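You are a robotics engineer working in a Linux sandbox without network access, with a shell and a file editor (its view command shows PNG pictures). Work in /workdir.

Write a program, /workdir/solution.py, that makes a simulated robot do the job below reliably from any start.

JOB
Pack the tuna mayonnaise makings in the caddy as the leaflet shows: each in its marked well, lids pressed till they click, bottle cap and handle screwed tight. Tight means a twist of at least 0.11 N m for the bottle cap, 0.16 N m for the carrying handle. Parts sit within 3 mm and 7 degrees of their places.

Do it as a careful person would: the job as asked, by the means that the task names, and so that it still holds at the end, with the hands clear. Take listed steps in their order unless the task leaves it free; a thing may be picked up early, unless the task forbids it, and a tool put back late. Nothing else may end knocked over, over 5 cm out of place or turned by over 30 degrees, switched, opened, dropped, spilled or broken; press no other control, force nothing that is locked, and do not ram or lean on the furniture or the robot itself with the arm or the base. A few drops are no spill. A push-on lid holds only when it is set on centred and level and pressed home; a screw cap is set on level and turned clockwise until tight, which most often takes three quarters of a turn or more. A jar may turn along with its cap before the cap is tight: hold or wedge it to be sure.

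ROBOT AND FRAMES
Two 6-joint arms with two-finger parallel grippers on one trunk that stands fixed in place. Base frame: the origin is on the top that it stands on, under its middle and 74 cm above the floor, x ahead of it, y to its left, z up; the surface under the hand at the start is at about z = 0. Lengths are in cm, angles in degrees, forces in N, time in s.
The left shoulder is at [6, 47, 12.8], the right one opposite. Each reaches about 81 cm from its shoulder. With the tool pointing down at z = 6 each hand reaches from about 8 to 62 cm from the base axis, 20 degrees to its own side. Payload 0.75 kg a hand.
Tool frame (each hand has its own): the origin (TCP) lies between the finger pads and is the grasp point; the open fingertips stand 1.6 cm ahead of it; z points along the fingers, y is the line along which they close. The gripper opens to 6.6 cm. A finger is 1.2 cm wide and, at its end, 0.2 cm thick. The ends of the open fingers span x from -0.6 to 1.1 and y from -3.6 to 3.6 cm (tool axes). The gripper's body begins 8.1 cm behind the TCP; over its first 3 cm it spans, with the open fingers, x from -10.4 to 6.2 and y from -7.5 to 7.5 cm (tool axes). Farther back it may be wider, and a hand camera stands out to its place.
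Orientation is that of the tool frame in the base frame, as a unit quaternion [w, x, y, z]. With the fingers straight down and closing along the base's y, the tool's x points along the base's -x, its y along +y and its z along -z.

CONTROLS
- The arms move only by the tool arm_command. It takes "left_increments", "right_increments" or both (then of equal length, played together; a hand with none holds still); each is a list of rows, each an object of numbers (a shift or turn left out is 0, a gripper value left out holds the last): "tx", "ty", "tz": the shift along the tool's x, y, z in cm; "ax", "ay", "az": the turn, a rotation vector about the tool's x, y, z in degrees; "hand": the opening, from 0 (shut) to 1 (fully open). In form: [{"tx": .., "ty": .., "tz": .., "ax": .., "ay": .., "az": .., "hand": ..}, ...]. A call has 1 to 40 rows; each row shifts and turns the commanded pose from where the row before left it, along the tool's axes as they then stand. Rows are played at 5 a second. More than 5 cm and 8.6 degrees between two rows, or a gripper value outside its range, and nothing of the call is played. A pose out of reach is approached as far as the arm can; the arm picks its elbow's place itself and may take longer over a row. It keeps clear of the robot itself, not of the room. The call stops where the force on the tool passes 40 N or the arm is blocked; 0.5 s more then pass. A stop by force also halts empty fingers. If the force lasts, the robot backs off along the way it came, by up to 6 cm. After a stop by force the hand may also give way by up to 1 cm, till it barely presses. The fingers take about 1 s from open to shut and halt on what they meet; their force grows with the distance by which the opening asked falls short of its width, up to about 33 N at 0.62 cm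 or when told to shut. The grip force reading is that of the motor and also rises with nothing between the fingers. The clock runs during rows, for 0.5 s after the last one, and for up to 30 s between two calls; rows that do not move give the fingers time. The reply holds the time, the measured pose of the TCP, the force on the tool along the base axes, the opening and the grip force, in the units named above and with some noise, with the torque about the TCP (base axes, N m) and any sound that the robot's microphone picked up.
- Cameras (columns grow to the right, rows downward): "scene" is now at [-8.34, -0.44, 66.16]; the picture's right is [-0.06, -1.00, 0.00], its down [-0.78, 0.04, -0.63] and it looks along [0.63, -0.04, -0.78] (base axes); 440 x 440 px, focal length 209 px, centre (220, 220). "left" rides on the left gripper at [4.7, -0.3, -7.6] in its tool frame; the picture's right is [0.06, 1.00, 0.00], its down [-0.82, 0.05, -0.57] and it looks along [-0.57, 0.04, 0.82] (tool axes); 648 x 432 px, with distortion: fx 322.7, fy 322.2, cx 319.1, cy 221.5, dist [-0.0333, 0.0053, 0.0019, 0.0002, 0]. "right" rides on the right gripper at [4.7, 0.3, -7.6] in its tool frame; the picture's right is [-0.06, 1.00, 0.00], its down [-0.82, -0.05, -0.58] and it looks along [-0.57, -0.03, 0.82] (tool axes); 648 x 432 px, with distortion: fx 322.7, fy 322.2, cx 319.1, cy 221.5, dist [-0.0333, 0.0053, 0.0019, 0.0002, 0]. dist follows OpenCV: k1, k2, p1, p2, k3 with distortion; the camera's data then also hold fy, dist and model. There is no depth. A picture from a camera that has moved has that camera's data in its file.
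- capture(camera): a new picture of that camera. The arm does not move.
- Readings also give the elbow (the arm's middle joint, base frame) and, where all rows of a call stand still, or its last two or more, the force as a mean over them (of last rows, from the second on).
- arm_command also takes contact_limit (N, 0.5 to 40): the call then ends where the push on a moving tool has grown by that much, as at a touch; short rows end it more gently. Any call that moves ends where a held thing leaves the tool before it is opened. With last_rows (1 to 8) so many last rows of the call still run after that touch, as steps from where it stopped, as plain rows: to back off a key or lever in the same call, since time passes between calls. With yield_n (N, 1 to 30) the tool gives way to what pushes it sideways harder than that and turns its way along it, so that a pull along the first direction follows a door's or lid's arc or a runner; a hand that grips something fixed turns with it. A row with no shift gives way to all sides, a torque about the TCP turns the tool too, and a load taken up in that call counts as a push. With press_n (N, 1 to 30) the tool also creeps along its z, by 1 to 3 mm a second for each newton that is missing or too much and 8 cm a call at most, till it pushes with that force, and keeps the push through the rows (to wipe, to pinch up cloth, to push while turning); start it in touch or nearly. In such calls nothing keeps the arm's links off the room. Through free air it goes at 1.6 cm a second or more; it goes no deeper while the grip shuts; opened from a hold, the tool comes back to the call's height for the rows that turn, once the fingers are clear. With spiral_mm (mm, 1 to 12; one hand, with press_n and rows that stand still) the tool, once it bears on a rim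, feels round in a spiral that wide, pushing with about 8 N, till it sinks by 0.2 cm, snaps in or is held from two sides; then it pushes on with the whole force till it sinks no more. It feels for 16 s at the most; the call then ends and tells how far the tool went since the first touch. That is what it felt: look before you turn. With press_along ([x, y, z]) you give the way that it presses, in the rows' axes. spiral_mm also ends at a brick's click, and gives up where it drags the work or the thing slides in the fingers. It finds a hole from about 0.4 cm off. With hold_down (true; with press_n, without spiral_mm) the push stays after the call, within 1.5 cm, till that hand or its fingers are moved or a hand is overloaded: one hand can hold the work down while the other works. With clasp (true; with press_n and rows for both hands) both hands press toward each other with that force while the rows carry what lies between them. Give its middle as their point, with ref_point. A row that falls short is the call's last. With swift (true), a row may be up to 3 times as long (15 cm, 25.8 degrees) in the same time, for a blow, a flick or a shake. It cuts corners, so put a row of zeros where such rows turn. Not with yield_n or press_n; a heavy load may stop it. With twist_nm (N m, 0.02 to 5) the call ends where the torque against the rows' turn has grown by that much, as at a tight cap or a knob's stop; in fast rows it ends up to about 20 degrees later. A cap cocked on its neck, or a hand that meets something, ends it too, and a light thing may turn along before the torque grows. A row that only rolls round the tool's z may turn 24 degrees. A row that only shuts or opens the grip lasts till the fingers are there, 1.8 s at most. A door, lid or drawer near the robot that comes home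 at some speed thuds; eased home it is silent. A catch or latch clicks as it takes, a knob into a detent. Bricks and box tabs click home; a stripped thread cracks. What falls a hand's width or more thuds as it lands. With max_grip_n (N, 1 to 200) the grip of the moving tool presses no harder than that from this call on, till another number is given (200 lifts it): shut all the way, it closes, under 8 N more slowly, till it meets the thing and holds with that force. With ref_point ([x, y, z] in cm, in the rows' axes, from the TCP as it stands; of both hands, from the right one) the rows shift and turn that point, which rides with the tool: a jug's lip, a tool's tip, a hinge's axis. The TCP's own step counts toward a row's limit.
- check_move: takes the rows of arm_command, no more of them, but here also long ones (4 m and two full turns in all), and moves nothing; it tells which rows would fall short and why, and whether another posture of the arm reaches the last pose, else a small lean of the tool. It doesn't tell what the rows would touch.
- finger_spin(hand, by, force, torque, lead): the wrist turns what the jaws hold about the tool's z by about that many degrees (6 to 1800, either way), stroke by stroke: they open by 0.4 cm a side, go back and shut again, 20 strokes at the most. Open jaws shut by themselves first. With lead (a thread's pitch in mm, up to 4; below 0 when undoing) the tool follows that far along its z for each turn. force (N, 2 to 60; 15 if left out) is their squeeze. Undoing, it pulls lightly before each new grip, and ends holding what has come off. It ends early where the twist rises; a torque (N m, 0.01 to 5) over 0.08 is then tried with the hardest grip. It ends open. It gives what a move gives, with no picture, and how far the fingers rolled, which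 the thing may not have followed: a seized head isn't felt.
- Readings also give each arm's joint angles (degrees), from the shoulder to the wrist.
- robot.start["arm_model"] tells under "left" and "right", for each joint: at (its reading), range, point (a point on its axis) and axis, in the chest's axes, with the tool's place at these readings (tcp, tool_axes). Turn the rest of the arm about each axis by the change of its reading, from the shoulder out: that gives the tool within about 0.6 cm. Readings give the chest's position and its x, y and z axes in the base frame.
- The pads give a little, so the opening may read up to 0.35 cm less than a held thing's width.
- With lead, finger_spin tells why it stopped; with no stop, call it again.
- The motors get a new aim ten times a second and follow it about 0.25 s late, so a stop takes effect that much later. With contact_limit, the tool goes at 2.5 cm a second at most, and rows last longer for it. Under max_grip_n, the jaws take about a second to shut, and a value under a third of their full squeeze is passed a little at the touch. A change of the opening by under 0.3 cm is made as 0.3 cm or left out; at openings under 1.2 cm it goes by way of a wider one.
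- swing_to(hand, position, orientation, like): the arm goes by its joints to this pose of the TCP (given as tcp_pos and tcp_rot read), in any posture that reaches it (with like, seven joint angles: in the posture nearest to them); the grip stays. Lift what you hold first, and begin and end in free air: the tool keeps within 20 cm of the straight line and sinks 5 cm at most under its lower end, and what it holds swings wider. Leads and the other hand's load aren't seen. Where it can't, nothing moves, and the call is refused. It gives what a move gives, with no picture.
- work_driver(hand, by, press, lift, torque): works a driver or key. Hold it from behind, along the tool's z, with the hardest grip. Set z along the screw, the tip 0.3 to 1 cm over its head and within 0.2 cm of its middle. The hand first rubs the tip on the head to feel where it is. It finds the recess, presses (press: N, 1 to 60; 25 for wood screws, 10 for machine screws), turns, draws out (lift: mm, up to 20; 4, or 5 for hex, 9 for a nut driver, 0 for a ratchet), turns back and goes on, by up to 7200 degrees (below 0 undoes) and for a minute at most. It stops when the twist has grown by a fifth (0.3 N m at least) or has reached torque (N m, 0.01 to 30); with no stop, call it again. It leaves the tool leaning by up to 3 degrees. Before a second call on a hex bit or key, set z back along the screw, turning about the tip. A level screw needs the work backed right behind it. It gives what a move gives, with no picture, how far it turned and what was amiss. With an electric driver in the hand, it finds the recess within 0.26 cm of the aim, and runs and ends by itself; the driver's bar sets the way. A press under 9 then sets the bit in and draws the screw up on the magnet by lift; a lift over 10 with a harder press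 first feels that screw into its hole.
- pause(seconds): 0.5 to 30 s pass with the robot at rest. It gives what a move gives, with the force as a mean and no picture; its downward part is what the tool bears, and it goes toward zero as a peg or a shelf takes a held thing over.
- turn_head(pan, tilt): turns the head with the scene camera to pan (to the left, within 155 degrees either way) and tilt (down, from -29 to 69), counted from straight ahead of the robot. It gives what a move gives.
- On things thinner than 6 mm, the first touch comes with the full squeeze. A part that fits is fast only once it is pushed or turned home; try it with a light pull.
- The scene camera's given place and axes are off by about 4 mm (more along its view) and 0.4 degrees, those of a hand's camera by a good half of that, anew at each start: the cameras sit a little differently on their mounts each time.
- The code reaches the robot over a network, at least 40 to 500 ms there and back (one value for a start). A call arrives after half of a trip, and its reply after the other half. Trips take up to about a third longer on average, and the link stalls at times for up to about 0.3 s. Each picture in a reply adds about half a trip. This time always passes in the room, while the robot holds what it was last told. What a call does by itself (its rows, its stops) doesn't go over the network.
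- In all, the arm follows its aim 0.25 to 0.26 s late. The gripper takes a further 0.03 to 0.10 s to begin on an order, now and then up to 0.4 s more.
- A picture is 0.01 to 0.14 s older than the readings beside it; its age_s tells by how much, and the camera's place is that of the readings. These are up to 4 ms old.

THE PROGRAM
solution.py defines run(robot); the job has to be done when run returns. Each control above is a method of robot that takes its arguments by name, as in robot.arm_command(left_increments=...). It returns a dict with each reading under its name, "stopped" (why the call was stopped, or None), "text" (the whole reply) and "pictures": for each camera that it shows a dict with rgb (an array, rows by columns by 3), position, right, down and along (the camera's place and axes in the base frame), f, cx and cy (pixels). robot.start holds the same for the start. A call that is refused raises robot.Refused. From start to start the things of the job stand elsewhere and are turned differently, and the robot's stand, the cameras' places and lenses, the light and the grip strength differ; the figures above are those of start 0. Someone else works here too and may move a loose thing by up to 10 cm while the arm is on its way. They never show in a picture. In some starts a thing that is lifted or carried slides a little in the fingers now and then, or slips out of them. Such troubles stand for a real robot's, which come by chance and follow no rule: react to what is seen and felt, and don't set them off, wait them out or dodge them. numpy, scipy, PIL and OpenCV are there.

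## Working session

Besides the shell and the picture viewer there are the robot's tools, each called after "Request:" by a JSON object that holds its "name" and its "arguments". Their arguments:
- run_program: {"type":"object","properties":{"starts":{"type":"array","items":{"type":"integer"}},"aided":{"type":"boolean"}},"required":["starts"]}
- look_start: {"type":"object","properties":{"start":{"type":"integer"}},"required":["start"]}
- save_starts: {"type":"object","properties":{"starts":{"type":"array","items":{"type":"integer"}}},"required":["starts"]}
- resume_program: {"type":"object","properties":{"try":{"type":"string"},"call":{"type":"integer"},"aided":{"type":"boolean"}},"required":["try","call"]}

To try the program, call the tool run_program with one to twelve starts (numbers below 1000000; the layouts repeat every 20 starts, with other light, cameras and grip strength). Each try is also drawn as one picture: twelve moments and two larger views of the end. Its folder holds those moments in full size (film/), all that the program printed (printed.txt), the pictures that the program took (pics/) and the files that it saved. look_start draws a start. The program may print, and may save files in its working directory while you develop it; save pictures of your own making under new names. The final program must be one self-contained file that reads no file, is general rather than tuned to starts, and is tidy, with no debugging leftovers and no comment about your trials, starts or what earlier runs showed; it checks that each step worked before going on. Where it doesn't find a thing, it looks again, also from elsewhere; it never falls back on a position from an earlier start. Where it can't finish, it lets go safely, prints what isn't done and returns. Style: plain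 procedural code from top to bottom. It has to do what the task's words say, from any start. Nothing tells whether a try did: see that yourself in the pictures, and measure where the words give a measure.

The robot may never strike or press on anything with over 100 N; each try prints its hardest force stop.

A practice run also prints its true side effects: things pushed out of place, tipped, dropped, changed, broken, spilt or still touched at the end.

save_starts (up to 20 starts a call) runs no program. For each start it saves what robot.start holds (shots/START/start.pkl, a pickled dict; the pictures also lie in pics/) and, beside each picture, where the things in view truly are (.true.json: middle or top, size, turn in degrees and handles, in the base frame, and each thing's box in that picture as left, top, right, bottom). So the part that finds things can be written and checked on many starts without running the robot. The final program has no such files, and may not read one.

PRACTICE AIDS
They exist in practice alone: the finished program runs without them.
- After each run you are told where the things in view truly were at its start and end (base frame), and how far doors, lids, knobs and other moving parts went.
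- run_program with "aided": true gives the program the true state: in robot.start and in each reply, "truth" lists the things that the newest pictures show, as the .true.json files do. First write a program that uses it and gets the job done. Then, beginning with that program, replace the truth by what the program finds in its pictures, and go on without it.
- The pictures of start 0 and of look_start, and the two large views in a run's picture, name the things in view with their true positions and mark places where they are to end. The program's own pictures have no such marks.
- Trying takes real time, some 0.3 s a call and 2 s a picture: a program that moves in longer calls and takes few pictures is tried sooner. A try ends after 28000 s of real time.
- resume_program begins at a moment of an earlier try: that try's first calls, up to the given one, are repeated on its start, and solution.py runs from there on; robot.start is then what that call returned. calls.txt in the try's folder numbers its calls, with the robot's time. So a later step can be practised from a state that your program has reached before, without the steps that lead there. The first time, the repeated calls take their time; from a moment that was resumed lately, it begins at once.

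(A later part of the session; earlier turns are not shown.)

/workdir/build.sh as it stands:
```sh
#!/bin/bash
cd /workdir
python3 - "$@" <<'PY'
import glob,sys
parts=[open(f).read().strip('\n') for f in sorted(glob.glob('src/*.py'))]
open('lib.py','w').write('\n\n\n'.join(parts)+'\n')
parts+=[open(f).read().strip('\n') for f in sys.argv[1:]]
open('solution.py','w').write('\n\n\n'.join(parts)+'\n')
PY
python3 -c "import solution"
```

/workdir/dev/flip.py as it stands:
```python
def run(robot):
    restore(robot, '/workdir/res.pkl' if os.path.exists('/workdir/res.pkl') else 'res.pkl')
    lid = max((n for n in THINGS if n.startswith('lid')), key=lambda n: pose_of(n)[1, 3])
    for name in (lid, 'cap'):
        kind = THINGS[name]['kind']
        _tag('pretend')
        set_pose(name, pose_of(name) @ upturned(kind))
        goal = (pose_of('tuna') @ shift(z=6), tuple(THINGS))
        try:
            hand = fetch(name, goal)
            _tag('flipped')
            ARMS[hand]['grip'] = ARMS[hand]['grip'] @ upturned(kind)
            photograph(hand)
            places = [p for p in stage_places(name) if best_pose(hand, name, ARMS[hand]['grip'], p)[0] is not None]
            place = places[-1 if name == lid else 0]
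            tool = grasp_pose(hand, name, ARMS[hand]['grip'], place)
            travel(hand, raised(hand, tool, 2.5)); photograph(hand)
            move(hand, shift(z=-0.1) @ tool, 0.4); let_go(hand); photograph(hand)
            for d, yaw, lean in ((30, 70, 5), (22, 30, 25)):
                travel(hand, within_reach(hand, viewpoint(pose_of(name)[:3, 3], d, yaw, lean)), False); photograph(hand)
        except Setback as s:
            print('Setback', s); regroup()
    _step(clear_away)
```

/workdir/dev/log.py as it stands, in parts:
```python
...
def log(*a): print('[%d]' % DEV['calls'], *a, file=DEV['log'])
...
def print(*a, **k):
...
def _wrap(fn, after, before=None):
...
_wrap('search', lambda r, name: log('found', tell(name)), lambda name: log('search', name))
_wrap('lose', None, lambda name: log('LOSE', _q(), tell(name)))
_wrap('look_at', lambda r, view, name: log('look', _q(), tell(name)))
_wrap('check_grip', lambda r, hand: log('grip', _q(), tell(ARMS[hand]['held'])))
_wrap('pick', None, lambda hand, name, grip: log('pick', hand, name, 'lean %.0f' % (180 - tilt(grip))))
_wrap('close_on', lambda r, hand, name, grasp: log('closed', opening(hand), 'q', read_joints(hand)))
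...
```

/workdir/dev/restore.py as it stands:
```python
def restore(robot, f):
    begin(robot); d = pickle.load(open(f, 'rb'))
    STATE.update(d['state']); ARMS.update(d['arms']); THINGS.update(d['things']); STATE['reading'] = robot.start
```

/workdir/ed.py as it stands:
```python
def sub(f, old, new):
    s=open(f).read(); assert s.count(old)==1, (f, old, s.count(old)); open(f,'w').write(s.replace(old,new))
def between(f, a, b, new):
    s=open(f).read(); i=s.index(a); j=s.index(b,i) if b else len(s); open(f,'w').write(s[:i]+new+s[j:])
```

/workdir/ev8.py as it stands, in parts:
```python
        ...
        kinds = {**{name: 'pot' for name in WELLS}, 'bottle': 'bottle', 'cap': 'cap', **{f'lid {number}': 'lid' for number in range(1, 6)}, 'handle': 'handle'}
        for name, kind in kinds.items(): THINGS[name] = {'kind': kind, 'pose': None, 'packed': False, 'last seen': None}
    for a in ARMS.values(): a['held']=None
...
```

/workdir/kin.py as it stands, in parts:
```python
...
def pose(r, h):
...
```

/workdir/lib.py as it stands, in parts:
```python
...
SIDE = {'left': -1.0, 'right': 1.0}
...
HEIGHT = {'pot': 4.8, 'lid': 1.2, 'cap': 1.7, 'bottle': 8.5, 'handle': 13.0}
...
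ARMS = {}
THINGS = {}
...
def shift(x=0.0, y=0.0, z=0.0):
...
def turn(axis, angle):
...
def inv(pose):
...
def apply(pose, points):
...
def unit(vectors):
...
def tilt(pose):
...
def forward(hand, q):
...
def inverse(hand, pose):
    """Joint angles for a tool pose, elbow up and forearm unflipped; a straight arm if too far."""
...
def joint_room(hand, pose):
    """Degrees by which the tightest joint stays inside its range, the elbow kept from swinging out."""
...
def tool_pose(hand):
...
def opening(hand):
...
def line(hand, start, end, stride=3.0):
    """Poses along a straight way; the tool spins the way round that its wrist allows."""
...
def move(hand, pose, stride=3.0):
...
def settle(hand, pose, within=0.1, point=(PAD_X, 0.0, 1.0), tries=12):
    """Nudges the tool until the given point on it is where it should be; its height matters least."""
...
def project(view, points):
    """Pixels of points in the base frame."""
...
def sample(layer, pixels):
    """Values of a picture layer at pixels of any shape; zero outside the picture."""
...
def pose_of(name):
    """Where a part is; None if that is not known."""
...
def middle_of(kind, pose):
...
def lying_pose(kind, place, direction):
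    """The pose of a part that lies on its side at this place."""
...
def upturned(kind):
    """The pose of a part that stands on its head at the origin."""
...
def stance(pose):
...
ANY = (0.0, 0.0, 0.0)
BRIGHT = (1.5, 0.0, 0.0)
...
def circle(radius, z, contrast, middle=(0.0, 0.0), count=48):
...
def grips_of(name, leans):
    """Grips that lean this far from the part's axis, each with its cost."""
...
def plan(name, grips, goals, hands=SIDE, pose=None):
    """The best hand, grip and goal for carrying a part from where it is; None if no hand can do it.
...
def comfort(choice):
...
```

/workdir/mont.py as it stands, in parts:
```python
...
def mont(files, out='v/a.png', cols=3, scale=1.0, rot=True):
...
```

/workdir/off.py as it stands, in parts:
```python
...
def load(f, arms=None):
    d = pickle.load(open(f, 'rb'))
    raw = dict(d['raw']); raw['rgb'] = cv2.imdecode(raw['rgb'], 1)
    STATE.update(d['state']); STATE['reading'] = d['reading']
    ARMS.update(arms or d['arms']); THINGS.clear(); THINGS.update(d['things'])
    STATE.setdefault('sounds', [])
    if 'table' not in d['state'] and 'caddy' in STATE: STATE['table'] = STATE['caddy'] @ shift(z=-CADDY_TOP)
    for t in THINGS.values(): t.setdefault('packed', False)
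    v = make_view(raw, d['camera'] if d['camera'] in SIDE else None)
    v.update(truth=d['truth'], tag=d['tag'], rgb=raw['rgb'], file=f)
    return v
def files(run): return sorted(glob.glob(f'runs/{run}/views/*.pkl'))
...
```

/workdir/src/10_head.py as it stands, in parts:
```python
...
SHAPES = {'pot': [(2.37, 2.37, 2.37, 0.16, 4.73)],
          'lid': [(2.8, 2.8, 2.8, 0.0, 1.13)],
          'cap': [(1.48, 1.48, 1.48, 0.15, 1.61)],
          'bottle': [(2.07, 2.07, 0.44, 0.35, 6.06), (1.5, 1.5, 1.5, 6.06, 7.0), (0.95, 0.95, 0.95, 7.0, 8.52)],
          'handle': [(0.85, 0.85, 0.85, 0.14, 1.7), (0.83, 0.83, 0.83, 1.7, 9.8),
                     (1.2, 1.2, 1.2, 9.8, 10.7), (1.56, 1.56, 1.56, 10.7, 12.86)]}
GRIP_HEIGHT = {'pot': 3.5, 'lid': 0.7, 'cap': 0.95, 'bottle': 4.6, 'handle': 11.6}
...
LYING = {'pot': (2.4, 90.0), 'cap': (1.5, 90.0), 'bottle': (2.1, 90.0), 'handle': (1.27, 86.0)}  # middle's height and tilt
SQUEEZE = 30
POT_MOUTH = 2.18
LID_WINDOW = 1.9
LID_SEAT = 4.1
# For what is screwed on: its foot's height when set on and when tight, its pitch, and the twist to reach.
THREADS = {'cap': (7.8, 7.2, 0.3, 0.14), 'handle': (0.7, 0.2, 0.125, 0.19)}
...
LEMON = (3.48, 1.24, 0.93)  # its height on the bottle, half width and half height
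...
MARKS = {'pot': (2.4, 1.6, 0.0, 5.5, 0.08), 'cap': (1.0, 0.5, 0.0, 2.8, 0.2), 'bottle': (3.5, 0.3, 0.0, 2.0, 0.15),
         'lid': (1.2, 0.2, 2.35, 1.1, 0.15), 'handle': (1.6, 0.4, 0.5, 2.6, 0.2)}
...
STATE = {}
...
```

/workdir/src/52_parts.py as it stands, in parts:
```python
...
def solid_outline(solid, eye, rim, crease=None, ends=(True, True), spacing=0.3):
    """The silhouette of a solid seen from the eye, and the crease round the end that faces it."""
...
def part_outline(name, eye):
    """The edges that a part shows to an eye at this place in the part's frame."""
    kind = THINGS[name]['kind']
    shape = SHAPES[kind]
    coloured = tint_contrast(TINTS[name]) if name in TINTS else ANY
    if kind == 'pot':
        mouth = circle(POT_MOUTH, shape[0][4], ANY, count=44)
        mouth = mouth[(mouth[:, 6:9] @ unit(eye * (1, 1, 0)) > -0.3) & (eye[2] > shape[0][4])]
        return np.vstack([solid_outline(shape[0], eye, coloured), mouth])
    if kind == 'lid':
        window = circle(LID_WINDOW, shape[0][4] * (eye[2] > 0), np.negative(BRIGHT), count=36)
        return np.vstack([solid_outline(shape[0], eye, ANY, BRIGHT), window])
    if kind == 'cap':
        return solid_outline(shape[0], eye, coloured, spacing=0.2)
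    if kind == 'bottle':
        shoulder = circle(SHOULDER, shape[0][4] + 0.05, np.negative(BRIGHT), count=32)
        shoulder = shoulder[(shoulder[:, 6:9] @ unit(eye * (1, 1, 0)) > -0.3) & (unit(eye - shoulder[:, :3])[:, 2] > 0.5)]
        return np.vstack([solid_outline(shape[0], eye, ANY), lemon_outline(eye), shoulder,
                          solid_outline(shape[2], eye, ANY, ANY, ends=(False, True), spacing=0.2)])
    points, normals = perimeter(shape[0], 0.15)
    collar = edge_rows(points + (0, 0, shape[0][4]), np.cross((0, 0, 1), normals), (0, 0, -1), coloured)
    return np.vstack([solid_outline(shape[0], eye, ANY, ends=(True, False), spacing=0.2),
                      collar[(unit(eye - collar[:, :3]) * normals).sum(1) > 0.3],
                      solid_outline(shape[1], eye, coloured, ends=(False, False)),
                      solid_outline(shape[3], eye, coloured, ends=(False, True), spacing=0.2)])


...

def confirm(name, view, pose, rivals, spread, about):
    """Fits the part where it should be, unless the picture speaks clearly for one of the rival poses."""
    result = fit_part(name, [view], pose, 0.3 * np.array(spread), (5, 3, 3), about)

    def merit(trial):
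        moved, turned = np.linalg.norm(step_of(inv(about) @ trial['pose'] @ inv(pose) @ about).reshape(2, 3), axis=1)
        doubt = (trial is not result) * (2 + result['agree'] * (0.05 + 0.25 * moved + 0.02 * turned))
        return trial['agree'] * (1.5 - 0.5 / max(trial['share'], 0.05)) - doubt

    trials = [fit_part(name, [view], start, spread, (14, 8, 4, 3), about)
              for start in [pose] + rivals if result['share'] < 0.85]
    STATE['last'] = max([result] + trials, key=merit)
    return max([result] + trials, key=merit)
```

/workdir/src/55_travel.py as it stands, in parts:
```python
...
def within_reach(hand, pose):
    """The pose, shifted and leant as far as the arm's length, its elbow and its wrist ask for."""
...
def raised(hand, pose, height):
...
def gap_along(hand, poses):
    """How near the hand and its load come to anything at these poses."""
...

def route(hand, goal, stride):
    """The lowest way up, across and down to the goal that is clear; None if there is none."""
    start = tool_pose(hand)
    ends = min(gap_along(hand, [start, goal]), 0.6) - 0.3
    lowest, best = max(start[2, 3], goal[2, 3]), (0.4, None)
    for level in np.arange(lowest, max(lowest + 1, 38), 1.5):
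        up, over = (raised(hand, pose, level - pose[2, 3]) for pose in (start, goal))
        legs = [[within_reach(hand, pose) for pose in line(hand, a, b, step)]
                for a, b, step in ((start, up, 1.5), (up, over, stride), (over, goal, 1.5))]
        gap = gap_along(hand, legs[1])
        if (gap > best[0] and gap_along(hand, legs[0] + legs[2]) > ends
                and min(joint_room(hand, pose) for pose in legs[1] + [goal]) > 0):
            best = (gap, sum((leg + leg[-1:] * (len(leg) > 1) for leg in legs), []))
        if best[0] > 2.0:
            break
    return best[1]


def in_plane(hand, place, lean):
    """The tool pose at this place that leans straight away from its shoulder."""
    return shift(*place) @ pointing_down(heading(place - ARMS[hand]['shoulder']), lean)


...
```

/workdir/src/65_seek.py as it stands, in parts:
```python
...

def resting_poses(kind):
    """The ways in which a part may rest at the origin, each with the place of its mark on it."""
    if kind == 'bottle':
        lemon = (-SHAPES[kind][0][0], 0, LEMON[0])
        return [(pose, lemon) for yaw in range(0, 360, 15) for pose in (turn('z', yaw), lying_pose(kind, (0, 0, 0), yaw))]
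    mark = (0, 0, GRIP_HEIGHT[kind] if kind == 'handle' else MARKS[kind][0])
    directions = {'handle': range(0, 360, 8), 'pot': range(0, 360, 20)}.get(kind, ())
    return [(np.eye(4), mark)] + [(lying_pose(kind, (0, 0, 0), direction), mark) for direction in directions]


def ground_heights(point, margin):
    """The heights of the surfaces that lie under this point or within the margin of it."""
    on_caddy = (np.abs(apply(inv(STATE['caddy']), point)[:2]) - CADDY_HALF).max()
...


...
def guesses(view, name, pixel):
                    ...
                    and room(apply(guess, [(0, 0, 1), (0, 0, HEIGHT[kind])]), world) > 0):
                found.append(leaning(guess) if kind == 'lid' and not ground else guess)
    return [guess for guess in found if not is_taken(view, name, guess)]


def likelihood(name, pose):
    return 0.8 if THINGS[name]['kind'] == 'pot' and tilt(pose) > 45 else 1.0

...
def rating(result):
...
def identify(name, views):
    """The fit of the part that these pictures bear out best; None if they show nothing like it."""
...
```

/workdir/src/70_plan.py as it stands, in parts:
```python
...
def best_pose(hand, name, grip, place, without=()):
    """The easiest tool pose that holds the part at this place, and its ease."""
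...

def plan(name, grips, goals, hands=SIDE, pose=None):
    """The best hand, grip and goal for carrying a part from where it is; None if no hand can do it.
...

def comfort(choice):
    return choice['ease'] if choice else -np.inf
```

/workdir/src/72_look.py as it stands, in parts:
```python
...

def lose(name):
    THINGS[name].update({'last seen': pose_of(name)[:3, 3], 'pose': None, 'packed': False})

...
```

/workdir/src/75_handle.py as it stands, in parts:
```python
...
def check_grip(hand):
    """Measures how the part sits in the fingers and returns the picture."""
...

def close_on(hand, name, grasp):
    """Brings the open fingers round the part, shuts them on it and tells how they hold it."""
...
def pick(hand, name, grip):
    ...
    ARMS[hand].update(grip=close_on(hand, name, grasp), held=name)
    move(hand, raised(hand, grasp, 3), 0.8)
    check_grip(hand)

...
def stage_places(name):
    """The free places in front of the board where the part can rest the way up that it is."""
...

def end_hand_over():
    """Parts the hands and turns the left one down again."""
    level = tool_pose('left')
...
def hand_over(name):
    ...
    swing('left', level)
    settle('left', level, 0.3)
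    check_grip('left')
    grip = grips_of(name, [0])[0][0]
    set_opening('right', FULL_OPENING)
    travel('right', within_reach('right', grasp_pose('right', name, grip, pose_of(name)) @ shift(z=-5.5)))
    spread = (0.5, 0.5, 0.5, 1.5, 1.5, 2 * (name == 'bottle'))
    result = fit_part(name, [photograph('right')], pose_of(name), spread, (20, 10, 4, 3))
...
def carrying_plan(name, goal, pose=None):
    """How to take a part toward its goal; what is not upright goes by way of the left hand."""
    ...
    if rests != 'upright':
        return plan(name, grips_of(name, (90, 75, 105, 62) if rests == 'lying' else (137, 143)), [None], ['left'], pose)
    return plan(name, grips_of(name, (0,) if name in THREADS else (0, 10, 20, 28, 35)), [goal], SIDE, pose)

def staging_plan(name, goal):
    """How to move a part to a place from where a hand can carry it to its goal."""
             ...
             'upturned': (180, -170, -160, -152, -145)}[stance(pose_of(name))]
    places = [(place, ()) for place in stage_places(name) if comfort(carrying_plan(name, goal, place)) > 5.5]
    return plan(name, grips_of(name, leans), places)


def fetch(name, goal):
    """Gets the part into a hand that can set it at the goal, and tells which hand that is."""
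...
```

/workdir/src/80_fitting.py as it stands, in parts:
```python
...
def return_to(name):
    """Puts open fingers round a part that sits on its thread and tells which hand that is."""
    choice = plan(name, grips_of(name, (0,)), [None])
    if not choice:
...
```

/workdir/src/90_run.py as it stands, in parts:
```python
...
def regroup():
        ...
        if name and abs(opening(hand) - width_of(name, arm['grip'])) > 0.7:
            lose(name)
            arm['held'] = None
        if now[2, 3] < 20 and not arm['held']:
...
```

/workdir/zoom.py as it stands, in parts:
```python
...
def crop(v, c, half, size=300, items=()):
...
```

View /workdir/v/a.png

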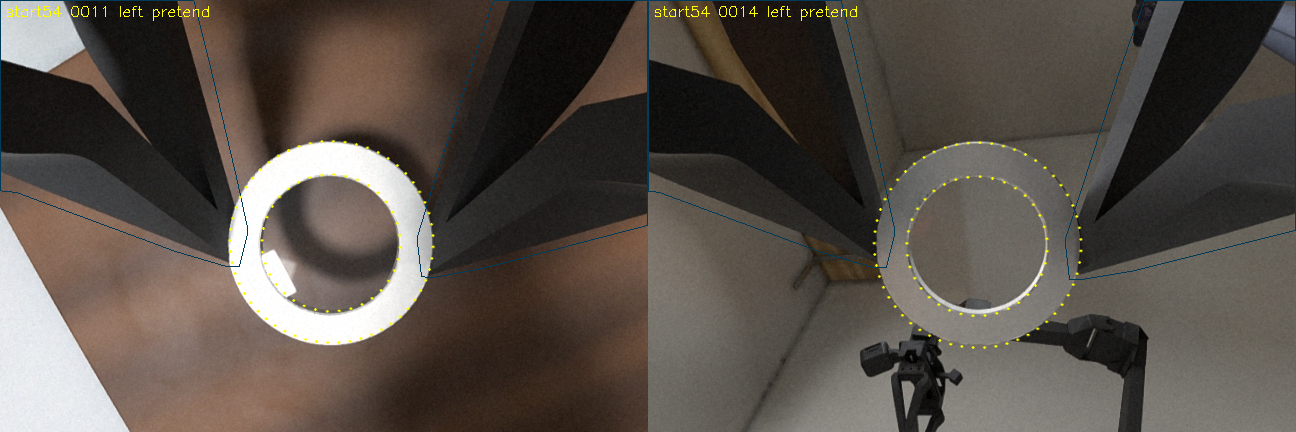

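```bash
cd /workdir && export OMP_NUM_THREADS=1; python3 - <<'EOF'
from ed import *
sub('src/75_handle.py','''    settle('left', level, 0.3)
    check_grip('left')
''','''    settle('left', level, 0.3)
    if lean < 110:
        check_grip('left')
''')
sub('src/75_handle.py',"spread = (0.5, 0.5, 0.5, 1.5, 1.5, 2 * (name == 'bottle'))","spread = (0.5, 0.5, 0.5, 2.0, 2.0, 2 * (name == 'bottle'))")
EOF
./build.sh dev/log.py dev/restore.py dev/flip.py
```

```text
(no output)
```

Request:
{"name": "resume_program", "arguments": {"try": "030_start54", "call": 203, "aided": true}}

```text
start 54: the program ran to its end; ended at 513 s after 69 calls; force stops 0; side effects: caddy cap is still touched; picture: runs/032_start54/film.png
truly, at the start (base frame, cm): red tomato pot middle [28.7, 20.8, 3.6], turned 151.0 degrees; yellow tuna pot middle [23.0, -27.6, 3.6], turned 14.0 degrees; green cucumber pot middle [33.8, 32.5, 3.6], turned 27.0 degrees; purple olive pot middle [44.4, -39.9, 3.6], turned -105.0 degrees; blue mayonnaise pot middle [40.3, 17.5, 3.6], turned 138.0 degrees; lemon juice bottle middle [57.7, 28.2, 2.1], turned 94.0 degrees; pot lid middle [50.8, -30.1, 1.8], turned -20.0 degrees; pot lid middle [31.5, -20.8, 1.8], turned -19.0 degrees; pot lid middle [40.0, 25.0, 1.8], turned -90.0 degrees; pot lid middle [46.1, -5.2, 1.8], turned 170.0 degrees; pot lid middle [47.8, -22.0, 1.8], turned -90.0 degrees; bottle cap middle [35.6, -35.4, 2.1], turned 120.0 degrees; carrying handle middle [48.8, 7.1, 2.5], turned 18.0 degrees; wooden caddy middle [31.8, -3.0, 3.4], turned -90.0 degrees; makings board middle [36.0, -3.0, 1.4], turned -90.0 degrees; caddy leaflet middle [63.0, -3.0, 13.3], turned -90.0 degrees
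truly, at the end (base frame, cm): red tomato pot middle [27.4, 5.5, 4.8], turned 142.0 degrees; yellow tuna pot middle [27.4, -3.0, 4.8], turned 25.0 degrees; green cucumber pot middle [27.5, -11.6, 4.8], turned -12.0 degrees; purple olive pot middle [37.6, 5.5, 4.8], turned -54.0 degrees; blue mayonnaise pot middle [37.8, -3.0, 4.8], turned 115.0 degrees; lemon juice bottle middle [57.7, 28.2, 2.1], turned 94.0 degrees; pot lid middle [50.8, -30.1, 1.8], turned -20.0 degrees; pot lid middle [31.5, -20.8, 1.8], turned -19.0 degrees; pot lid middle [14.9, -14.2, 0.6], turned -122.0 degrees; pot lid middle [46.1, -5.2, 1.8], turned 170.0 degrees; pot lid middle [47.8, -22.0, 1.8], turned -90.0 degrees; bottle cap middle [14.6, 0.3, 8.5], turned -178.0 degrees; carrying handle middle [48.8, 7.1, 2.5], turned 18.0 degrees; wooden caddy middle [31.8, -3.0, 3.4], turned -90.0 degrees; makings board middle [36.0, -3.0, 1.4], turned -90.0 degrees
Setback the left hand has no clear way
```

```bash
cd /workdir && export OMP_NUM_THREADS=1; cut -c1-170 runs/032_start54/log.txt; ls runs/032_start54/views | tr '\n' ' '
```

```text
[0] pick left lid 4 lean 143
[3] look 98/0.87/0.87 lid 4 true [40.0, 25.0, 1.8] t0 | err [-0.09  0.04  0.09] tilt 179.2
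[6] look 92/0.94/0.94 lid 4 true [40.0, 25.0, 1.8] t0 | err [-0.06  0.07  0.13] tilt 179.5
[8] closed 5.44 q [ 33.8  45.6  66.4  -2.1 104.9   3.2]
[10] grip 75/0.95/0.00 lid 4 true [40.0, 25.1, 4.5] t0 | err [-0.08  0.04  0.17] tilt 179.5
[10] -- hand_over lid 4
[20] closed 5.44 q [ 73.9   6.1 100.3  17.5  47.5  58.3]
[21] -- end_hand_over
[26] grip 51/0.52/0.00 lid 4 true [29.6, -41.9, 23.3] t178 | err [-0.28  0.   -0.01] tilt 1.7
[37] pick right cap lean 180
[40] look 47/0.81/0.81 cap true [35.6, -35.4, 2.1] t0 | err [-0.23 -0.02 -0.11] tilt 179.8
[43] look 55/0.95/0.95 cap true [35.6, -35.4, 2.1] t0 | err [-0.22 -0.02 -0.04] tilt 179.9
[46] closed 2.83 q [ 21.9   6.1 123.1  -1.8  51.6   6.3]
[48] grip 29/0.97/0.00 cap true [35.5, -35.5, 5.1] t0 | err [-0.31 -0.03 -0.06] tilt 179.7
[48] -- put_down right
[50] grip 29/0.97/0.00 cap true [14.9, -0.1, 2.9] t1 | err [-0.03  0.05  0.08] tilt 178.7
[54] look 52/0.90/0.90 cap true [14.6, 0.0, 0.9] t0 | err [0.06 0.09 0.01] tilt 179.6
[54] pick left cap lean 143
[60] look 53/0.91/0.91 cap true [14.6, 0.0, 0.9] t0 | err [ 0.15  0.02 -0.06] tilt 179.7
[63] look 46/0.79/0.79 cap true [14.6, 0.0, 0.9] t0 | err [ 0.18 -0.02 -0.14] tilt 179.1
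[65] closed 2.83 q [  84.3   18.3  119.5  -55.2    8.7 -117.9]
[67] grip 28/1.00/0.00 cap true [14.8, 0.2, 3.6] t0 | err [ 0.13 -0.05 -0.12] tilt 179.8
[67] -- hand_over cap
[67] >> Setback the left hand has no clear way
[67] -- regroup
[69] == clear_away cpu 5 t 513
0003.pkl 0006.pkl 0010.pkl 0015.pkl 0026.pkl 0027.pkl 0029.pkl 0033.pkl 0035.pkl 0037.pkl 0040.pkl 0043.pkl 0048.pkl 0050.pkl 0054.pkl 0060.pkl 0063.pkl 0067.pkl 
```

```bash
cd /workdir && export OMP_NUM_THREADS=1; python3 - <<'EOF'
from zoom import *
ims=[]
for n in (15,26,29,33,35,37):
    v=load(f'runs/032_start54/views/{n:04d}.pkl'); P=pose_of('lid 4'); ims.append(crop(v,middle_of('lid',P),3.6,330))
for n in (10,):
    v=load(f'runs/032_start54/views/{n:04d}.pkl'); P=pose_of('lid 4'); ims.append(crop(v,middle_of('lid',P),3.6,330))
v=load('runs/030_start54/views/'+[f for f in files('030_start54') if int(f[-8:-4])>212][0][-8:]); n=ARMS['left']['held'] or ARMS['right']['held']; ims.append(crop(v,middle_of('lid',pose_of(n)),3.6,330))
mont(ims,cols=4)
EOF
```

```text
(no output)
```

View /workdir/v/a.png

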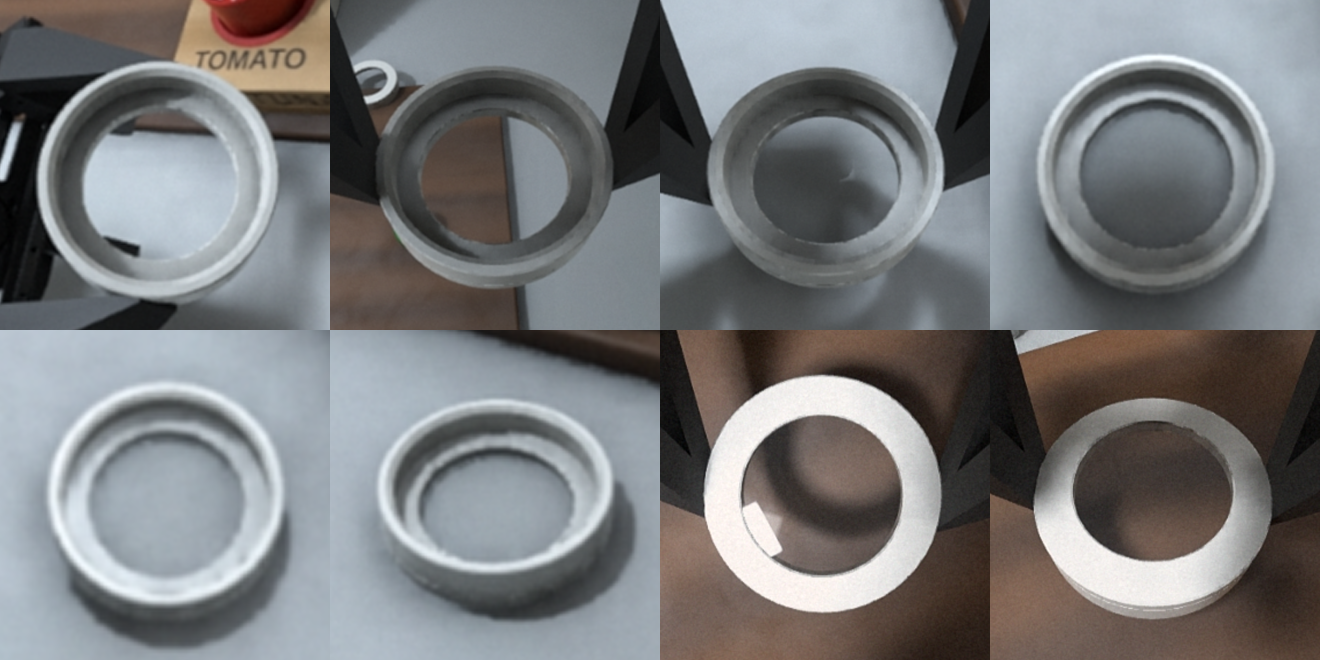

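```bash
cd /workdir && export OMP_NUM_THREADS=1; python3 - <<'EOF'
from ed import *
sub('src/52_parts.py','''        window = circle(LID_WINDOW, shape[0][4] * (eye[2] > 0), np.negative(BRIGHT), count=36)
        return np.vstack([solid_outline(shape[0], eye, ANY, BRIGHT), window])''','''        radius, z = (LID_WINDOW, shape[0][4]) if eye[2] > 0 else (LID_MOUTH, 0.0)
        return np.vstack([solid_outline(shape[0], eye, ANY, BRIGHT), circle(radius, z, np.negative(BRIGHT), count=36)])''')
sub('src/10_head.py',"LID_WINDOW = 1.9\n","LID_WINDOW = 1.9\nLID_MOUTH = 2.48\n")
between('src/55_travel.py','def route(','def in_plane','''def arc(hand, start, end):
    """Poses along the way on which all joints turn evenly."""
    first, last = inverse(hand, start), inverse(hand, end)
    return [forward(hand, q) for q in np.linspace(first, last, 2 + int(np.abs(last - first).max() / 3))[1:]]


def route(hand, goal, stride):
    """The lowest way up, across and down to the goal that is clear; None if there is none."""
    start = tool_pose(hand)
    ends = min(gap_along(hand, [start, goal]), 0.6) - 0.3
    lowest, best = max(start[2, 3], goal[2, 3]), (0.4, None)
    for level in np.arange(lowest, max(lowest + 1, 38), 1.5):
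        up, over = (raised(hand, pose, level - pose[2, 3]) for pose in (start, goal))
        rise, across, descent = ([within_reach(hand, pose) for pose in line(hand, a, b, step)]
                                 for a, b, step in ((start, up, 1.5), (up, over, stride), (over, goal, 1.5)))
        joints = np.array([inverse(hand, pose) for pose in [up] + across])
        if np.abs(np.diff(joints, axis=0)).max() > 40 or min(joint_room(hand, pose) for pose in across) < 0:
            across = arc(hand, up, over)
        gap = gap_along(hand, across)
        if (gap > best[0] and gap_along(hand, rise + descent) > ends
                and min(joint_room(hand, pose) for pose in (over, goal)) > 0):
            best = (gap, sum((leg + leg[-1:] * (len(leg) > 1) for leg in (rise, across, descent)), []))
        if best[0] > 2.0:
            break
    return best[1]


''')
sub('src/75_handle.py','''    places = [(place, ()) for place in stage_places(name) if comfort(carrying_plan(name, goal, place)) > 5.5]
    return plan(name, grips_of(name, leans), places)''','''    onward = [(comfort(carrying_plan(name, goal, place)), place) for place in stage_places(name)]
    for least in (7.0, 6.0, 5.0):
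        choice = plan(name, grips_of(name, leans), [(place, ()) for score, place in onward if score > least])
        if comfort(choice) > 11.5 - least or least == 5.0:
            return choice''')
s=open('dev/flip.py').read().replace("for name in (lid, 'cap'):","for name in ('cap',):"); open('dev/flip.py','w').write(s)
EOF
./build.sh dev/log.py dev/restore.py dev/flip.py; cat d2.py | head -40
```

```text
from off import *
import pickle,sys,time
# planner feasibility on true layouts
import json
d=pickle.load(open('runs/021_start7/state_70.pkl','rb'))
v=load('runs/021_start7/views/0068.pkl') if 0 else load(files('021_start7')[28])
for h in SIDE: ARMS[h].update(offsets=np.zeros(6),held=None)
import lib
def tp(hand): return parking_pose(hand)
lib.tool_pose=tp
for s in map(int,sys.argv[1:]):
    T={}
    for f in glob.glob(f'shots/{s}/pics/*.true.json'):
        J=json.load(open(f)); J=J if isinstance(J,list) else J['things']
        for t in J: T[(t['name'],round(t['centre'][0]),round(t['centre'][1]))]=t
    cy=[t for t in T.values() if t['name']=='wooden caddy'][0]['centre'][1]
    STATE['caddy']=shift(31.75,cy,4.2); STATE['table']=shift(31.75,cy,0)
    for n in THINGS: THINGS[n].update(pose=None,packed=False)
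    k=0
    for t in T.values():
        kind=kind_of(t['name'])
        if not kind: continue
        if kind=='lid': k+=1; name=f'lid {k}'
        elif kind=='pot': name=t['name'].split()[1]
        else: name=kind
        c=np.array(t['centre'])
        if t['tilt']>45: P=lying_pose(kind,(c[0],c[1],c[2]-LYING[kind][0]),t['yaw']+(t.get('flip',0)))
        else: P=shift(*c)@turn('y',t['tilt'])@turn('z',t['yaw'])@shift(z=-HEIGHT[kind]/2)
        THINGS[name]['pose']=P
    out=[]
    def show(name,goal):
        if pose_of(name) is None: out.append(name[:4]+':?'); return
        c=carrying_plan(name,goal)
        if c: out.append('%s:%s%.0f/%.1f'%(name[:3]+name[4:5]*(name[:3]=='lid'),c['hand'][0],180-tilt(c['grip']),c['ease']))
        else:
            leans = (0, 10, 20, 28, 35, 44) if tilt(pose_of(name)) < 45 else (90, -90, 75, -75, 105, -105, 60, -60, 120, -120)
            c=plan(name,grips_of(name,leans),[(p,()) for p in stage_places(name) if carrying_plan(name,goal,p)])
            out.append('%s:RE-%s'%(name[:4],'%s%.0f/%.1f'%(c['hand'][0],180-tilt(c['grip']),c['ease']) if c else 'NONE'))
    for n,w in WELLS.items():
        g=STATE['caddy']@shift(*w,-WELL_DEPTH); show(n,(g,())); set_pose(n,g,True)
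```

```bash
cd /workdir && export OMP_NUM_THREADS=1; python3 - <<'EOF'
from ed import *
between('src/75_handle.py','    onward = [(comfort','def fetch','''    places = [(place, 8.0 - comfort(carrying_plan(name, goal, place))) for place in stage_places(name)]
    return plan(name, grips_of(name, leans), [((place, ()), max(cost, 0.0)) for place, cost in places if cost < 3.0])


''')
between('src/70_plan.py','def plan(','def comfort','''def plan(name, grips, goals=((None, 0.0),), hands=SIDE, pose=None):
    """The best hand, grip and goal for carrying a part from where it is; None if no hand can do it.

    A goal is a place with the names of what the part is to touch there; each comes with its cost."""
    best = (-np.inf, None)
    for hand in hands:
        for grip, cost in grips:
            score = best_pose(hand, name, grip, pose_of(name) if pose is None else pose)[1] - cost
            for goal, extra in goals if score + 4.5 > best[0] else ():
                total = score - extra + (best_pose(hand, name, grip, *goal)[1] if goal else 4.5)
                if total > best[0]:
                    best = (total, {'hand': hand, 'grip': grip, 'goal': goal, 'ease': total})
    return best[1]


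''')
sub('src/75_handle.py',"else (137, 143)), [None], ['left'], pose)","else (137, 143)), hands=['left'], pose=pose)")
sub('src/75_handle.py',"(0, 10, 20, 28, 35)), [goal], SIDE, pose)","(0, 10, 20, 28, 35)), [(goal, 0.0)], pose=pose)")
sub('src/80_fitting.py',"plan(name, grips_of(name, (0,)), [None])","plan(name, grips_of(name, (0,)))")
s=open('d2.py').read()
a=s.index("            leans = "); b=s.index("            out.append('%s:RE")
s=s[:a]+"            c=staging_plan(name,goal)\n"+s[b:]; open('d2.py','w').write(s)
EOF
./build.sh dev/log.py dev/restore.py dev/flip.py
```

```text
(no output)
```

Request:
{"name": "resume_program", "arguments": {"try": "030_start54", "call": 203, "aided": true}}

```text
start 54: the program ran to its end; ended at 488 s after 58 calls; force stops 0; side effects: none; picture: runs/033_start54/film.png
truly, at the start (base frame, cm): red tomato pot middle [28.7, 20.8, 3.6], turned 151.0 degrees; yellow tuna pot middle [23.0, -27.6, 3.6], turned 14.0 degrees; green cucumber pot middle [33.8, 32.5, 3.6], turned 27.0 degrees; purple olive pot middle [44.4, -39.9, 3.6], turned -105.0 degrees; blue mayonnaise pot middle [40.3, 17.5, 3.6], turned 138.0 degrees; lemon juice bottle middle [57.7, 28.2, 2.1], turned 94.0 degrees; pot lid middle [50.8, -30.1, 1.8], turned -20.0 degrees; pot lid middle [31.5, -20.8, 1.8], turned -19.0 degrees; pot lid middle [40.0, 25.0, 1.8], turned -90.0 degrees; pot lid middle [46.1, -5.2, 1.8], turned 170.0 degrees; pot lid middle [47.8, -22.0, 1.8], turned -90.0 degrees; bottle cap middle [35.6, -35.4, 2.1], turned 120.0 degrees; carrying handle middle [48.8, 7.1, 2.5], turned 18.0 degrees; wooden caddy middle [31.8, -3.0, 3.4], turned -90.0 degrees; makings board middle [36.0, -3.0, 1.4], turned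 -90.0 degrees; caddy leaflet middle [63.0, -3.0, 13.3], turned -90.0 degrees
truly, at the end (base frame, cm): red tomato pot middle [27.4, 5.5, 4.8], turned 142.0 degrees; yellow tuna pot middle [27.4, -3.0, 4.8], turned 25.0 degrees; green cucumber pot middle [27.5, -11.6, 4.8], turned -12.0 degrees; purple olive pot middle [37.6, 5.5, 4.8], turned -54.0 degrees; blue mayonnaise pot middle [37.8, -3.0, 4.8], turned 115.0 degrees; lemon juice bottle middle [57.7, 28.2, 2.1], turned 94.0 degrees; pot lid middle [31.5, -20.8, 1.8], turned -19.0 degrees; pot lid middle [40.0, 25.0, 1.8], turned -90.0 degrees; pot lid middle [46.1, -5.2, 1.8], turned 170.0 degrees; bottle cap middle [14.7, -0.2, 0.9], turned -87.0 degrees; carrying handle middle [48.8, 7.1, 2.5], turned 18.0 degrees; wooden caddy middle [31.8, -3.0, 3.4], turned -90.0 degrees; makings board middle [36.0, -3.0, 1.4], turned -90.0 degrees; small orange t-shirt middle [17.2, 71.8, 3.2], its own corners (two of the hem, then the upper outer ends) [[25.1, 72.3, 0.1], [17.9, 71.5, 0.1], [12.2, 81.7, 0.1], [22.6, 64.1, 0.1]], the middle of its top edge [8.8, 74.1, 0.5], 20% lying open
```

```bash
cd /workdir && export OMP_NUM_THREADS=1; cut -c1-170 runs/033_start54/log.txt; python3 - <<'EOF'
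from zoom import *
ims=[]
for f in files('033_start54')[2:]:
    v=load(f); P=pose_of('cap')
    if P is not None: 
        im=crop(v,middle_of('cap',P),2.2,220); cv2.putText(im,f[-8:-4],(5,18),0,.6,(0,255,255),2); ims.append(im)
mont(ims,cols=6)
EOF
```

```text
[0] pick right cap lean 180
[4] look 50/0.86/0.86 cap true [35.6, -35.4, 2.1] t0 | err [-0.2  -0.02 -0.19] tilt 179.7
[8] look 58/1.00/1.00 cap true [35.6, -35.4, 2.1] t0 | err [-0.23 -0.02 -0.06] tilt 179.6
[10] closed 2.86 q [ 22.1   5.6 123.3  -1.7  51.7   6.3]
[12] grip 30/1.00/0.00 cap true [35.4, -35.4, 4.7] t1 | err [-0.22 -0.05  0.  ] tilt 179.3
[12] -- put_down right
[14] grip 29/0.97/0.00 cap true [14.7, 6.8, 2.9] t1 | err [0.09 0.05 0.09] tilt 178.7
[18] look 52/0.90/0.90 cap true [14.5, 7.0, 0.9] t0 | err [0.1  0.07 0.01] tilt 179.6
[18] pick left cap lean 143
[22] look 47/0.81/0.81 cap true [14.5, 7.0, 0.9] t0 | err [ 0.07 -0.06 -0.02] tilt 179.5
[26] look 45/0.78/0.78 cap true [14.5, 7.0, 0.9] t0 | err [ 0.1  -0.01 -0.12] tilt 179.4
[28] closed 2.9 q [ 82.3  46.9  65.7  -8.7 102.9  -7.7]
[30] grip 27/0.96/0.00 cap true [14.5, 7.0, 3.8] t0 | err [ 0.03 -0.   -0.09] tilt 179.6
[30] -- hand_over cap
[42] closed 2.86 q [ 73.5   5.2 101.   19.2  46.8  65.7]
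[43] -- end_hand_over
[48] grip 29/1.00/0.00 cap true [29.8, -42.0, 23.2] t178 | err [-0.32 -0.02 -0.03] tilt 1.4
[58] == clear_away cpu 5 t 488
```

View /workdir/v/a.png

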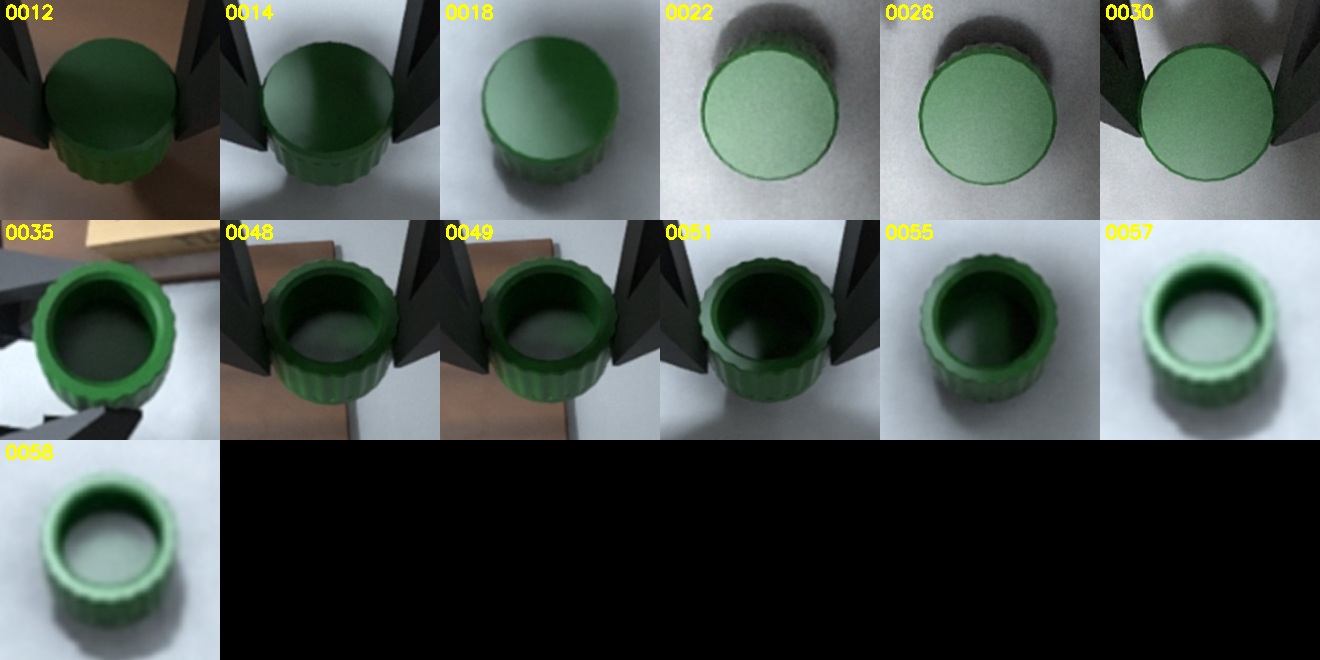

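```bash
cd /workdir && export OMP_NUM_THREADS=1; cat > ev9.py <<'EOF'
from zoom import *
import sys,collections
def unevenness(view, end, radius):
    across = np.linspace(-radius, radius, 61)[:, None]
    spokes = np.array([across * turn('z', angle)[:3, 0] for angle in range(0, 180, 10)])
    colour = sample(view['colour'], project(view, apply(end, spokes)))
    out=[]
    for a,b in ((1,2),(1,3),(1.5,4)):
        d=np.abs(ndimage.gaussian_filter1d(colour,a,axis=1,mode='nearest')-ndimage.gaussian_filter1d(colour,b,axis=1,mode='nearest'))
        out+=[np.median(np.linalg.norm(d,axis=2).max(1)), np.median(d[...,0].max(1))]
    return np.array(out)
res=collections.defaultdict(list)
for run in sys.argv[1:]:
    for f in files(run):
        d=pickle.load(open(f,'rb'))
        if d['camera'] not in d['arms']: continue
        name=d['arms'][d['camera']]['held']
        if not name or d['things'][name]['kind'] not in ('pot','cap'): continue
        v=load(f); P=pose_of(name); k=THINGS[name]['kind']
        t=[t for t in v['truth'] if name in t['name']][0]
        eye=apply(inv(P),v['camera'][:3,3]); z=HEIGHT[k]-0.07 if eye[2]>HEIGHT[k]/2 else 0.05
        u=unevenness(v,P@shift(z=z),{'pot':1.9,'cap':1.2}[k])
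        up=v['camera'][2,3]>apply(P,(0,0,z))[2] and tilt(P)<45 or tilt(P)>135
        side='side' if 45<t['tilt']<135 or not up else 'top' if t['tilt']<45 else 'foot'
        res[name,side].append(u)
for n,r in sorted(res.items()):
    r=np.array(r); print(n,len(r),np.round(r.min(0)*100,1),np.round(r.max(0)*100,1))
EOF
python3 ev9.py 030_start52 030_start43 030_start45 030_start54 030_start55 025_start20 025_start35 025_start39 025_start23 025_start32 033_start54 032_start54
```

```text
('cap', 'foot') 3 [13.2 11.1 22.5 19.1 22.6 19.9] [14.4 11.8 24.9 20.1 24.7 20.3]
('cap', 'top') 36 [1.  0.9 1.9 1.6 1.6 1.4] [ 9.8  6.8 17.1 11.8 16.5 11.6]
('cucumber', 'top') 29 [15.1 12.2 24.2 20.6 21.1 19. ] [39.8 37.9 66.9 62.3 62.4 57.2]
('mayonnaise', 'top') 30 [11.3 10.3 18.5 17.2 19.1 17.2] [15.3 14.9 25.7 25.1 25.6 24.7]
('olive', 'top') 30 [23.4 23.1 33.2 33.1 30.  29.3] [36.4 36.1 55.5 54.6 50.3 49.9]
('tomato', 'foot') 3 [1.4 1.3 2.6 2.3 3.3 2.7] [ 4.7  3.3  9.6  6.5 10.6  7.7]
('tomato', 'side') 2 [22.4 17.8 34.1 28.8 34.1 28.8] [23.8 20.7 38.5 32.4 37.4 32.2]
('tomato', 'top') 25 [27.8 23.3 43.5 34.9 39.  32.6] [40.  36.2 64.4 55.3 55.1 48.9]
('tuna', 'top') 27 [11.5 10.7 17.5 16.7 15.  14.2] [20.6 19.6 33.7 29.5 30.  26.1]
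```

```bash
cd /workdir && export OMP_NUM_THREADS=1; python3 - <<'EOF'
from ed import *
sub('src/10_head.py',"SQUEEZE = 30\n","HOLLOWS = {'pot': (1.9, True), 'cap': (1.2, False)}  # the open end's radius, and whether that is the top\nSQUEEZE = 30\n")
sub('src/52_parts.py','def confirm(','''def is_reversed(view, name):
    """Whether a pot or the cap shows a smooth end where it should be hollow, or the other way round."""
    kind = THINGS[name]['kind']
    radius, hollow_top = HOLLOWS[kind]
    eye = apply(inv(pose_of(name)), view['camera'][:3, 3])
    top = eye[2] > HEIGHT[kind] / 2
    end = np.array([0, 0, HEIGHT[kind] - 0.07 if top else 0.05])
    spokes = [end + np.linspace(-radius, radius, 61)[:, None] * turn('z', angle)[:3, 0] for angle in range(0, 180, 10)]
    brightness = sample(view['colour'], project(view, apply(pose_of(name), spokes)))[..., 0]
    fine, coarse = (ndimage.gaussian_filter1d(brightness, blur, mode='nearest') for blur in (1, 2))
    hollow = np.median(np.abs(fine - coarse).max(1)) > 0.085
    return unit(eye - end)[2] * (1 if top else -1) > 0.25 and hollow != (top == hollow_top)


def confirm(''')
sub('src/75_handle.py','def close_on(','''def check_ends(hand):
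    """Measures the grip, and of a part that has fallen also which of its ends is which."""
    name, view = ARMS[hand]['held'], check_grip(hand)
    kind = THINGS[name]['kind']
    if kind in HOLLOWS and THINGS[name]['fallen'] and is_reversed(view, name):
        ARMS[hand]['grip'] = ARMS[hand]['grip'] @ upturned(kind)


def close_on(''')
sub('src/75_handle.py','''    move(hand, raised(hand, grasp, 3), 0.8)
    check_grip(hand)''','''    THINGS[name]['fallen'] |= stance(pose_of(name)) != 'upright'
    move(hand, raised(hand, grasp, 3), 0.8)
    check_ends(hand)''')
sub('src/75_handle.py','''    end_hand_over()
    check_grip('right')''','''    end_hand_over()
    check_ends('right')''')
sub('src/72_look.py','''def lose(name):
    THINGS[name].update({'last seen': pose_of(name)[:3, 3], 'pose': None, 'packed': False})''','''def lose(name, fallen=True):
    THINGS[name].update({'last seen': pose_of(name)[:3, 3], 'pose': None, 'packed': False})
    THINGS[name]['fallen'] |= fallen''')
sub('src/72_look.py','''    lose(name)
    result = identify''','''    lose(name, fallen=False)
    result = identify''')
sub('src/90_run.py',"'packed': False, 'last seen': None}","'packed': False, 'fallen': False, 'last seen': None}")
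between('src/65_seek.py','def resting_poses','def ground_heights','''def resting_poses(name):
    """The ways in which a part may rest at the origin, each with the place of its mark on it."""
    kind = THINGS[name]['kind']
    if kind == 'bottle':
        lemon = (-SHAPES[kind][0][0], 0, LEMON[0])
        return [(pose, lemon) for yaw in range(0, 360, 15) for pose in (turn('z', yaw), lying_pose(kind, (0, 0, 0), yaw))]
    mark = (0, 0, GRIP_HEIGHT[kind] if kind == 'handle' else MARKS[kind][0])
    directions = {'handle': range(0, 360, 8), 'pot': range(0, 360, 20), 'cap': range(0, 180, 20)}.get(kind, ())
    poses = [(np.eye(4), mark)] + [(lying_pose(kind, (0, 0, 0), direction), mark) for direction in directions]
    return poses + [(upturned(kind), (0, 0, 0))] * (kind == 'lid' and THINGS[name]['fallen'])


''')
sub('src/65_seek.py',"resting_poses(kind):\n        at =","resting_poses(name):\n        at =")
sub('src/65_seek.py',"if kind == 'lid' and not ground else guess)","if kind == 'lid' and not ground and tilt(guess) < 45 else guess)")
sub('src/65_seek.py',"return 0.8 if THINGS[name]['kind'] == 'pot' and tilt(pose) > 45 else 1.0","return 0.8 if THINGS[name]['kind'] in HOLLOWS and tilt(pose) > 45 and not THINGS[name]['fallen'] else 1.0")
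sub('dev/log.py',"lambda name: log('LOSE'","lambda name, **k: log('LOSE'")
sub('dev/log.py',"_wrap('pick', None","_wrap('is_reversed', lambda r, view, name: log('reversed', r))\n_wrap('squeeze', lambda r, hand, f: f < 100 and log('squeeze', opening(hand), STATE['reading'][hand + '_force'], STATE['reading'][hand + '_grip_force']))\n_wrap('pick', None")
sub('off.py',"t.setdefault('packed', False)","t.setdefault('packed', False); t.setdefault('fallen', False)")
sub('dev/restore.py',"; STATE['reading'] = robot.start","; STATE['reading'] = robot.start\n    for t in THINGS.values(): t.setdefault('fallen', False)")
sub('ev8.py',"'packed': False, 'last","'packed': False, 'fallen': False, 'last")
EOF
./build.sh dev/log.py; python3 - <<'EOF'
from zoom import *
for run,ns,name in (('032_start54',(33,35,37),'lid 4'),('033_start54',(55,57,58),'cap'),('030_start52',(217,),'tomato')):
    for n in ns:
        v=load(f'runs/{run}/views/{n:04d}.pkl'); P=pose_of(name); THINGS[name].update(pose=None,fallen=True)
        r=identify(name,[v]); print(n,name,r and (round(rating(r),2),middle_of(THINGS[name]['kind'],r['pose']),round(tilt(r['pose']))),P is not None and P[:3,3])
EOF
python3 ev8.py 030_start43 030_start54
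```

```text
33 lid 4 (np.float64(0.63), array([ 14.97, -14.15,   0.45]), 180) [ 14.93 -14.15   1.24]
35 lid 4 (np.float64(0.5), array([ 14.95, -14.22,   0.53]), 179) [ 14.93 -14.15   1.24]
37 lid 4 (np.float64(0.58), array([ 15.  , -14.17,   0.64]), 176) [ 14.93 -14.15   1.24]
55 cap (np.float64(0.88), array([14.8 , -0.16,  0.94]), 0) [14.81 -0.2   1.84]
57 cap (np.float64(0.38), array([14.57, -0.43,  1.46]), 90) [14.81 -0.2   1.84]
58 cap (np.float64(0.37), array([14.83, -0.62,  1.47]), 90) [14.81 -0.2   1.84]
217 tomato (np.float64(0.88), array([27.53, 14.07,  3.94]), 91) False
030_start43 12 12s lid 5 r0.86 d0.3 tilt 14/14
030_start54 12 12s 
```

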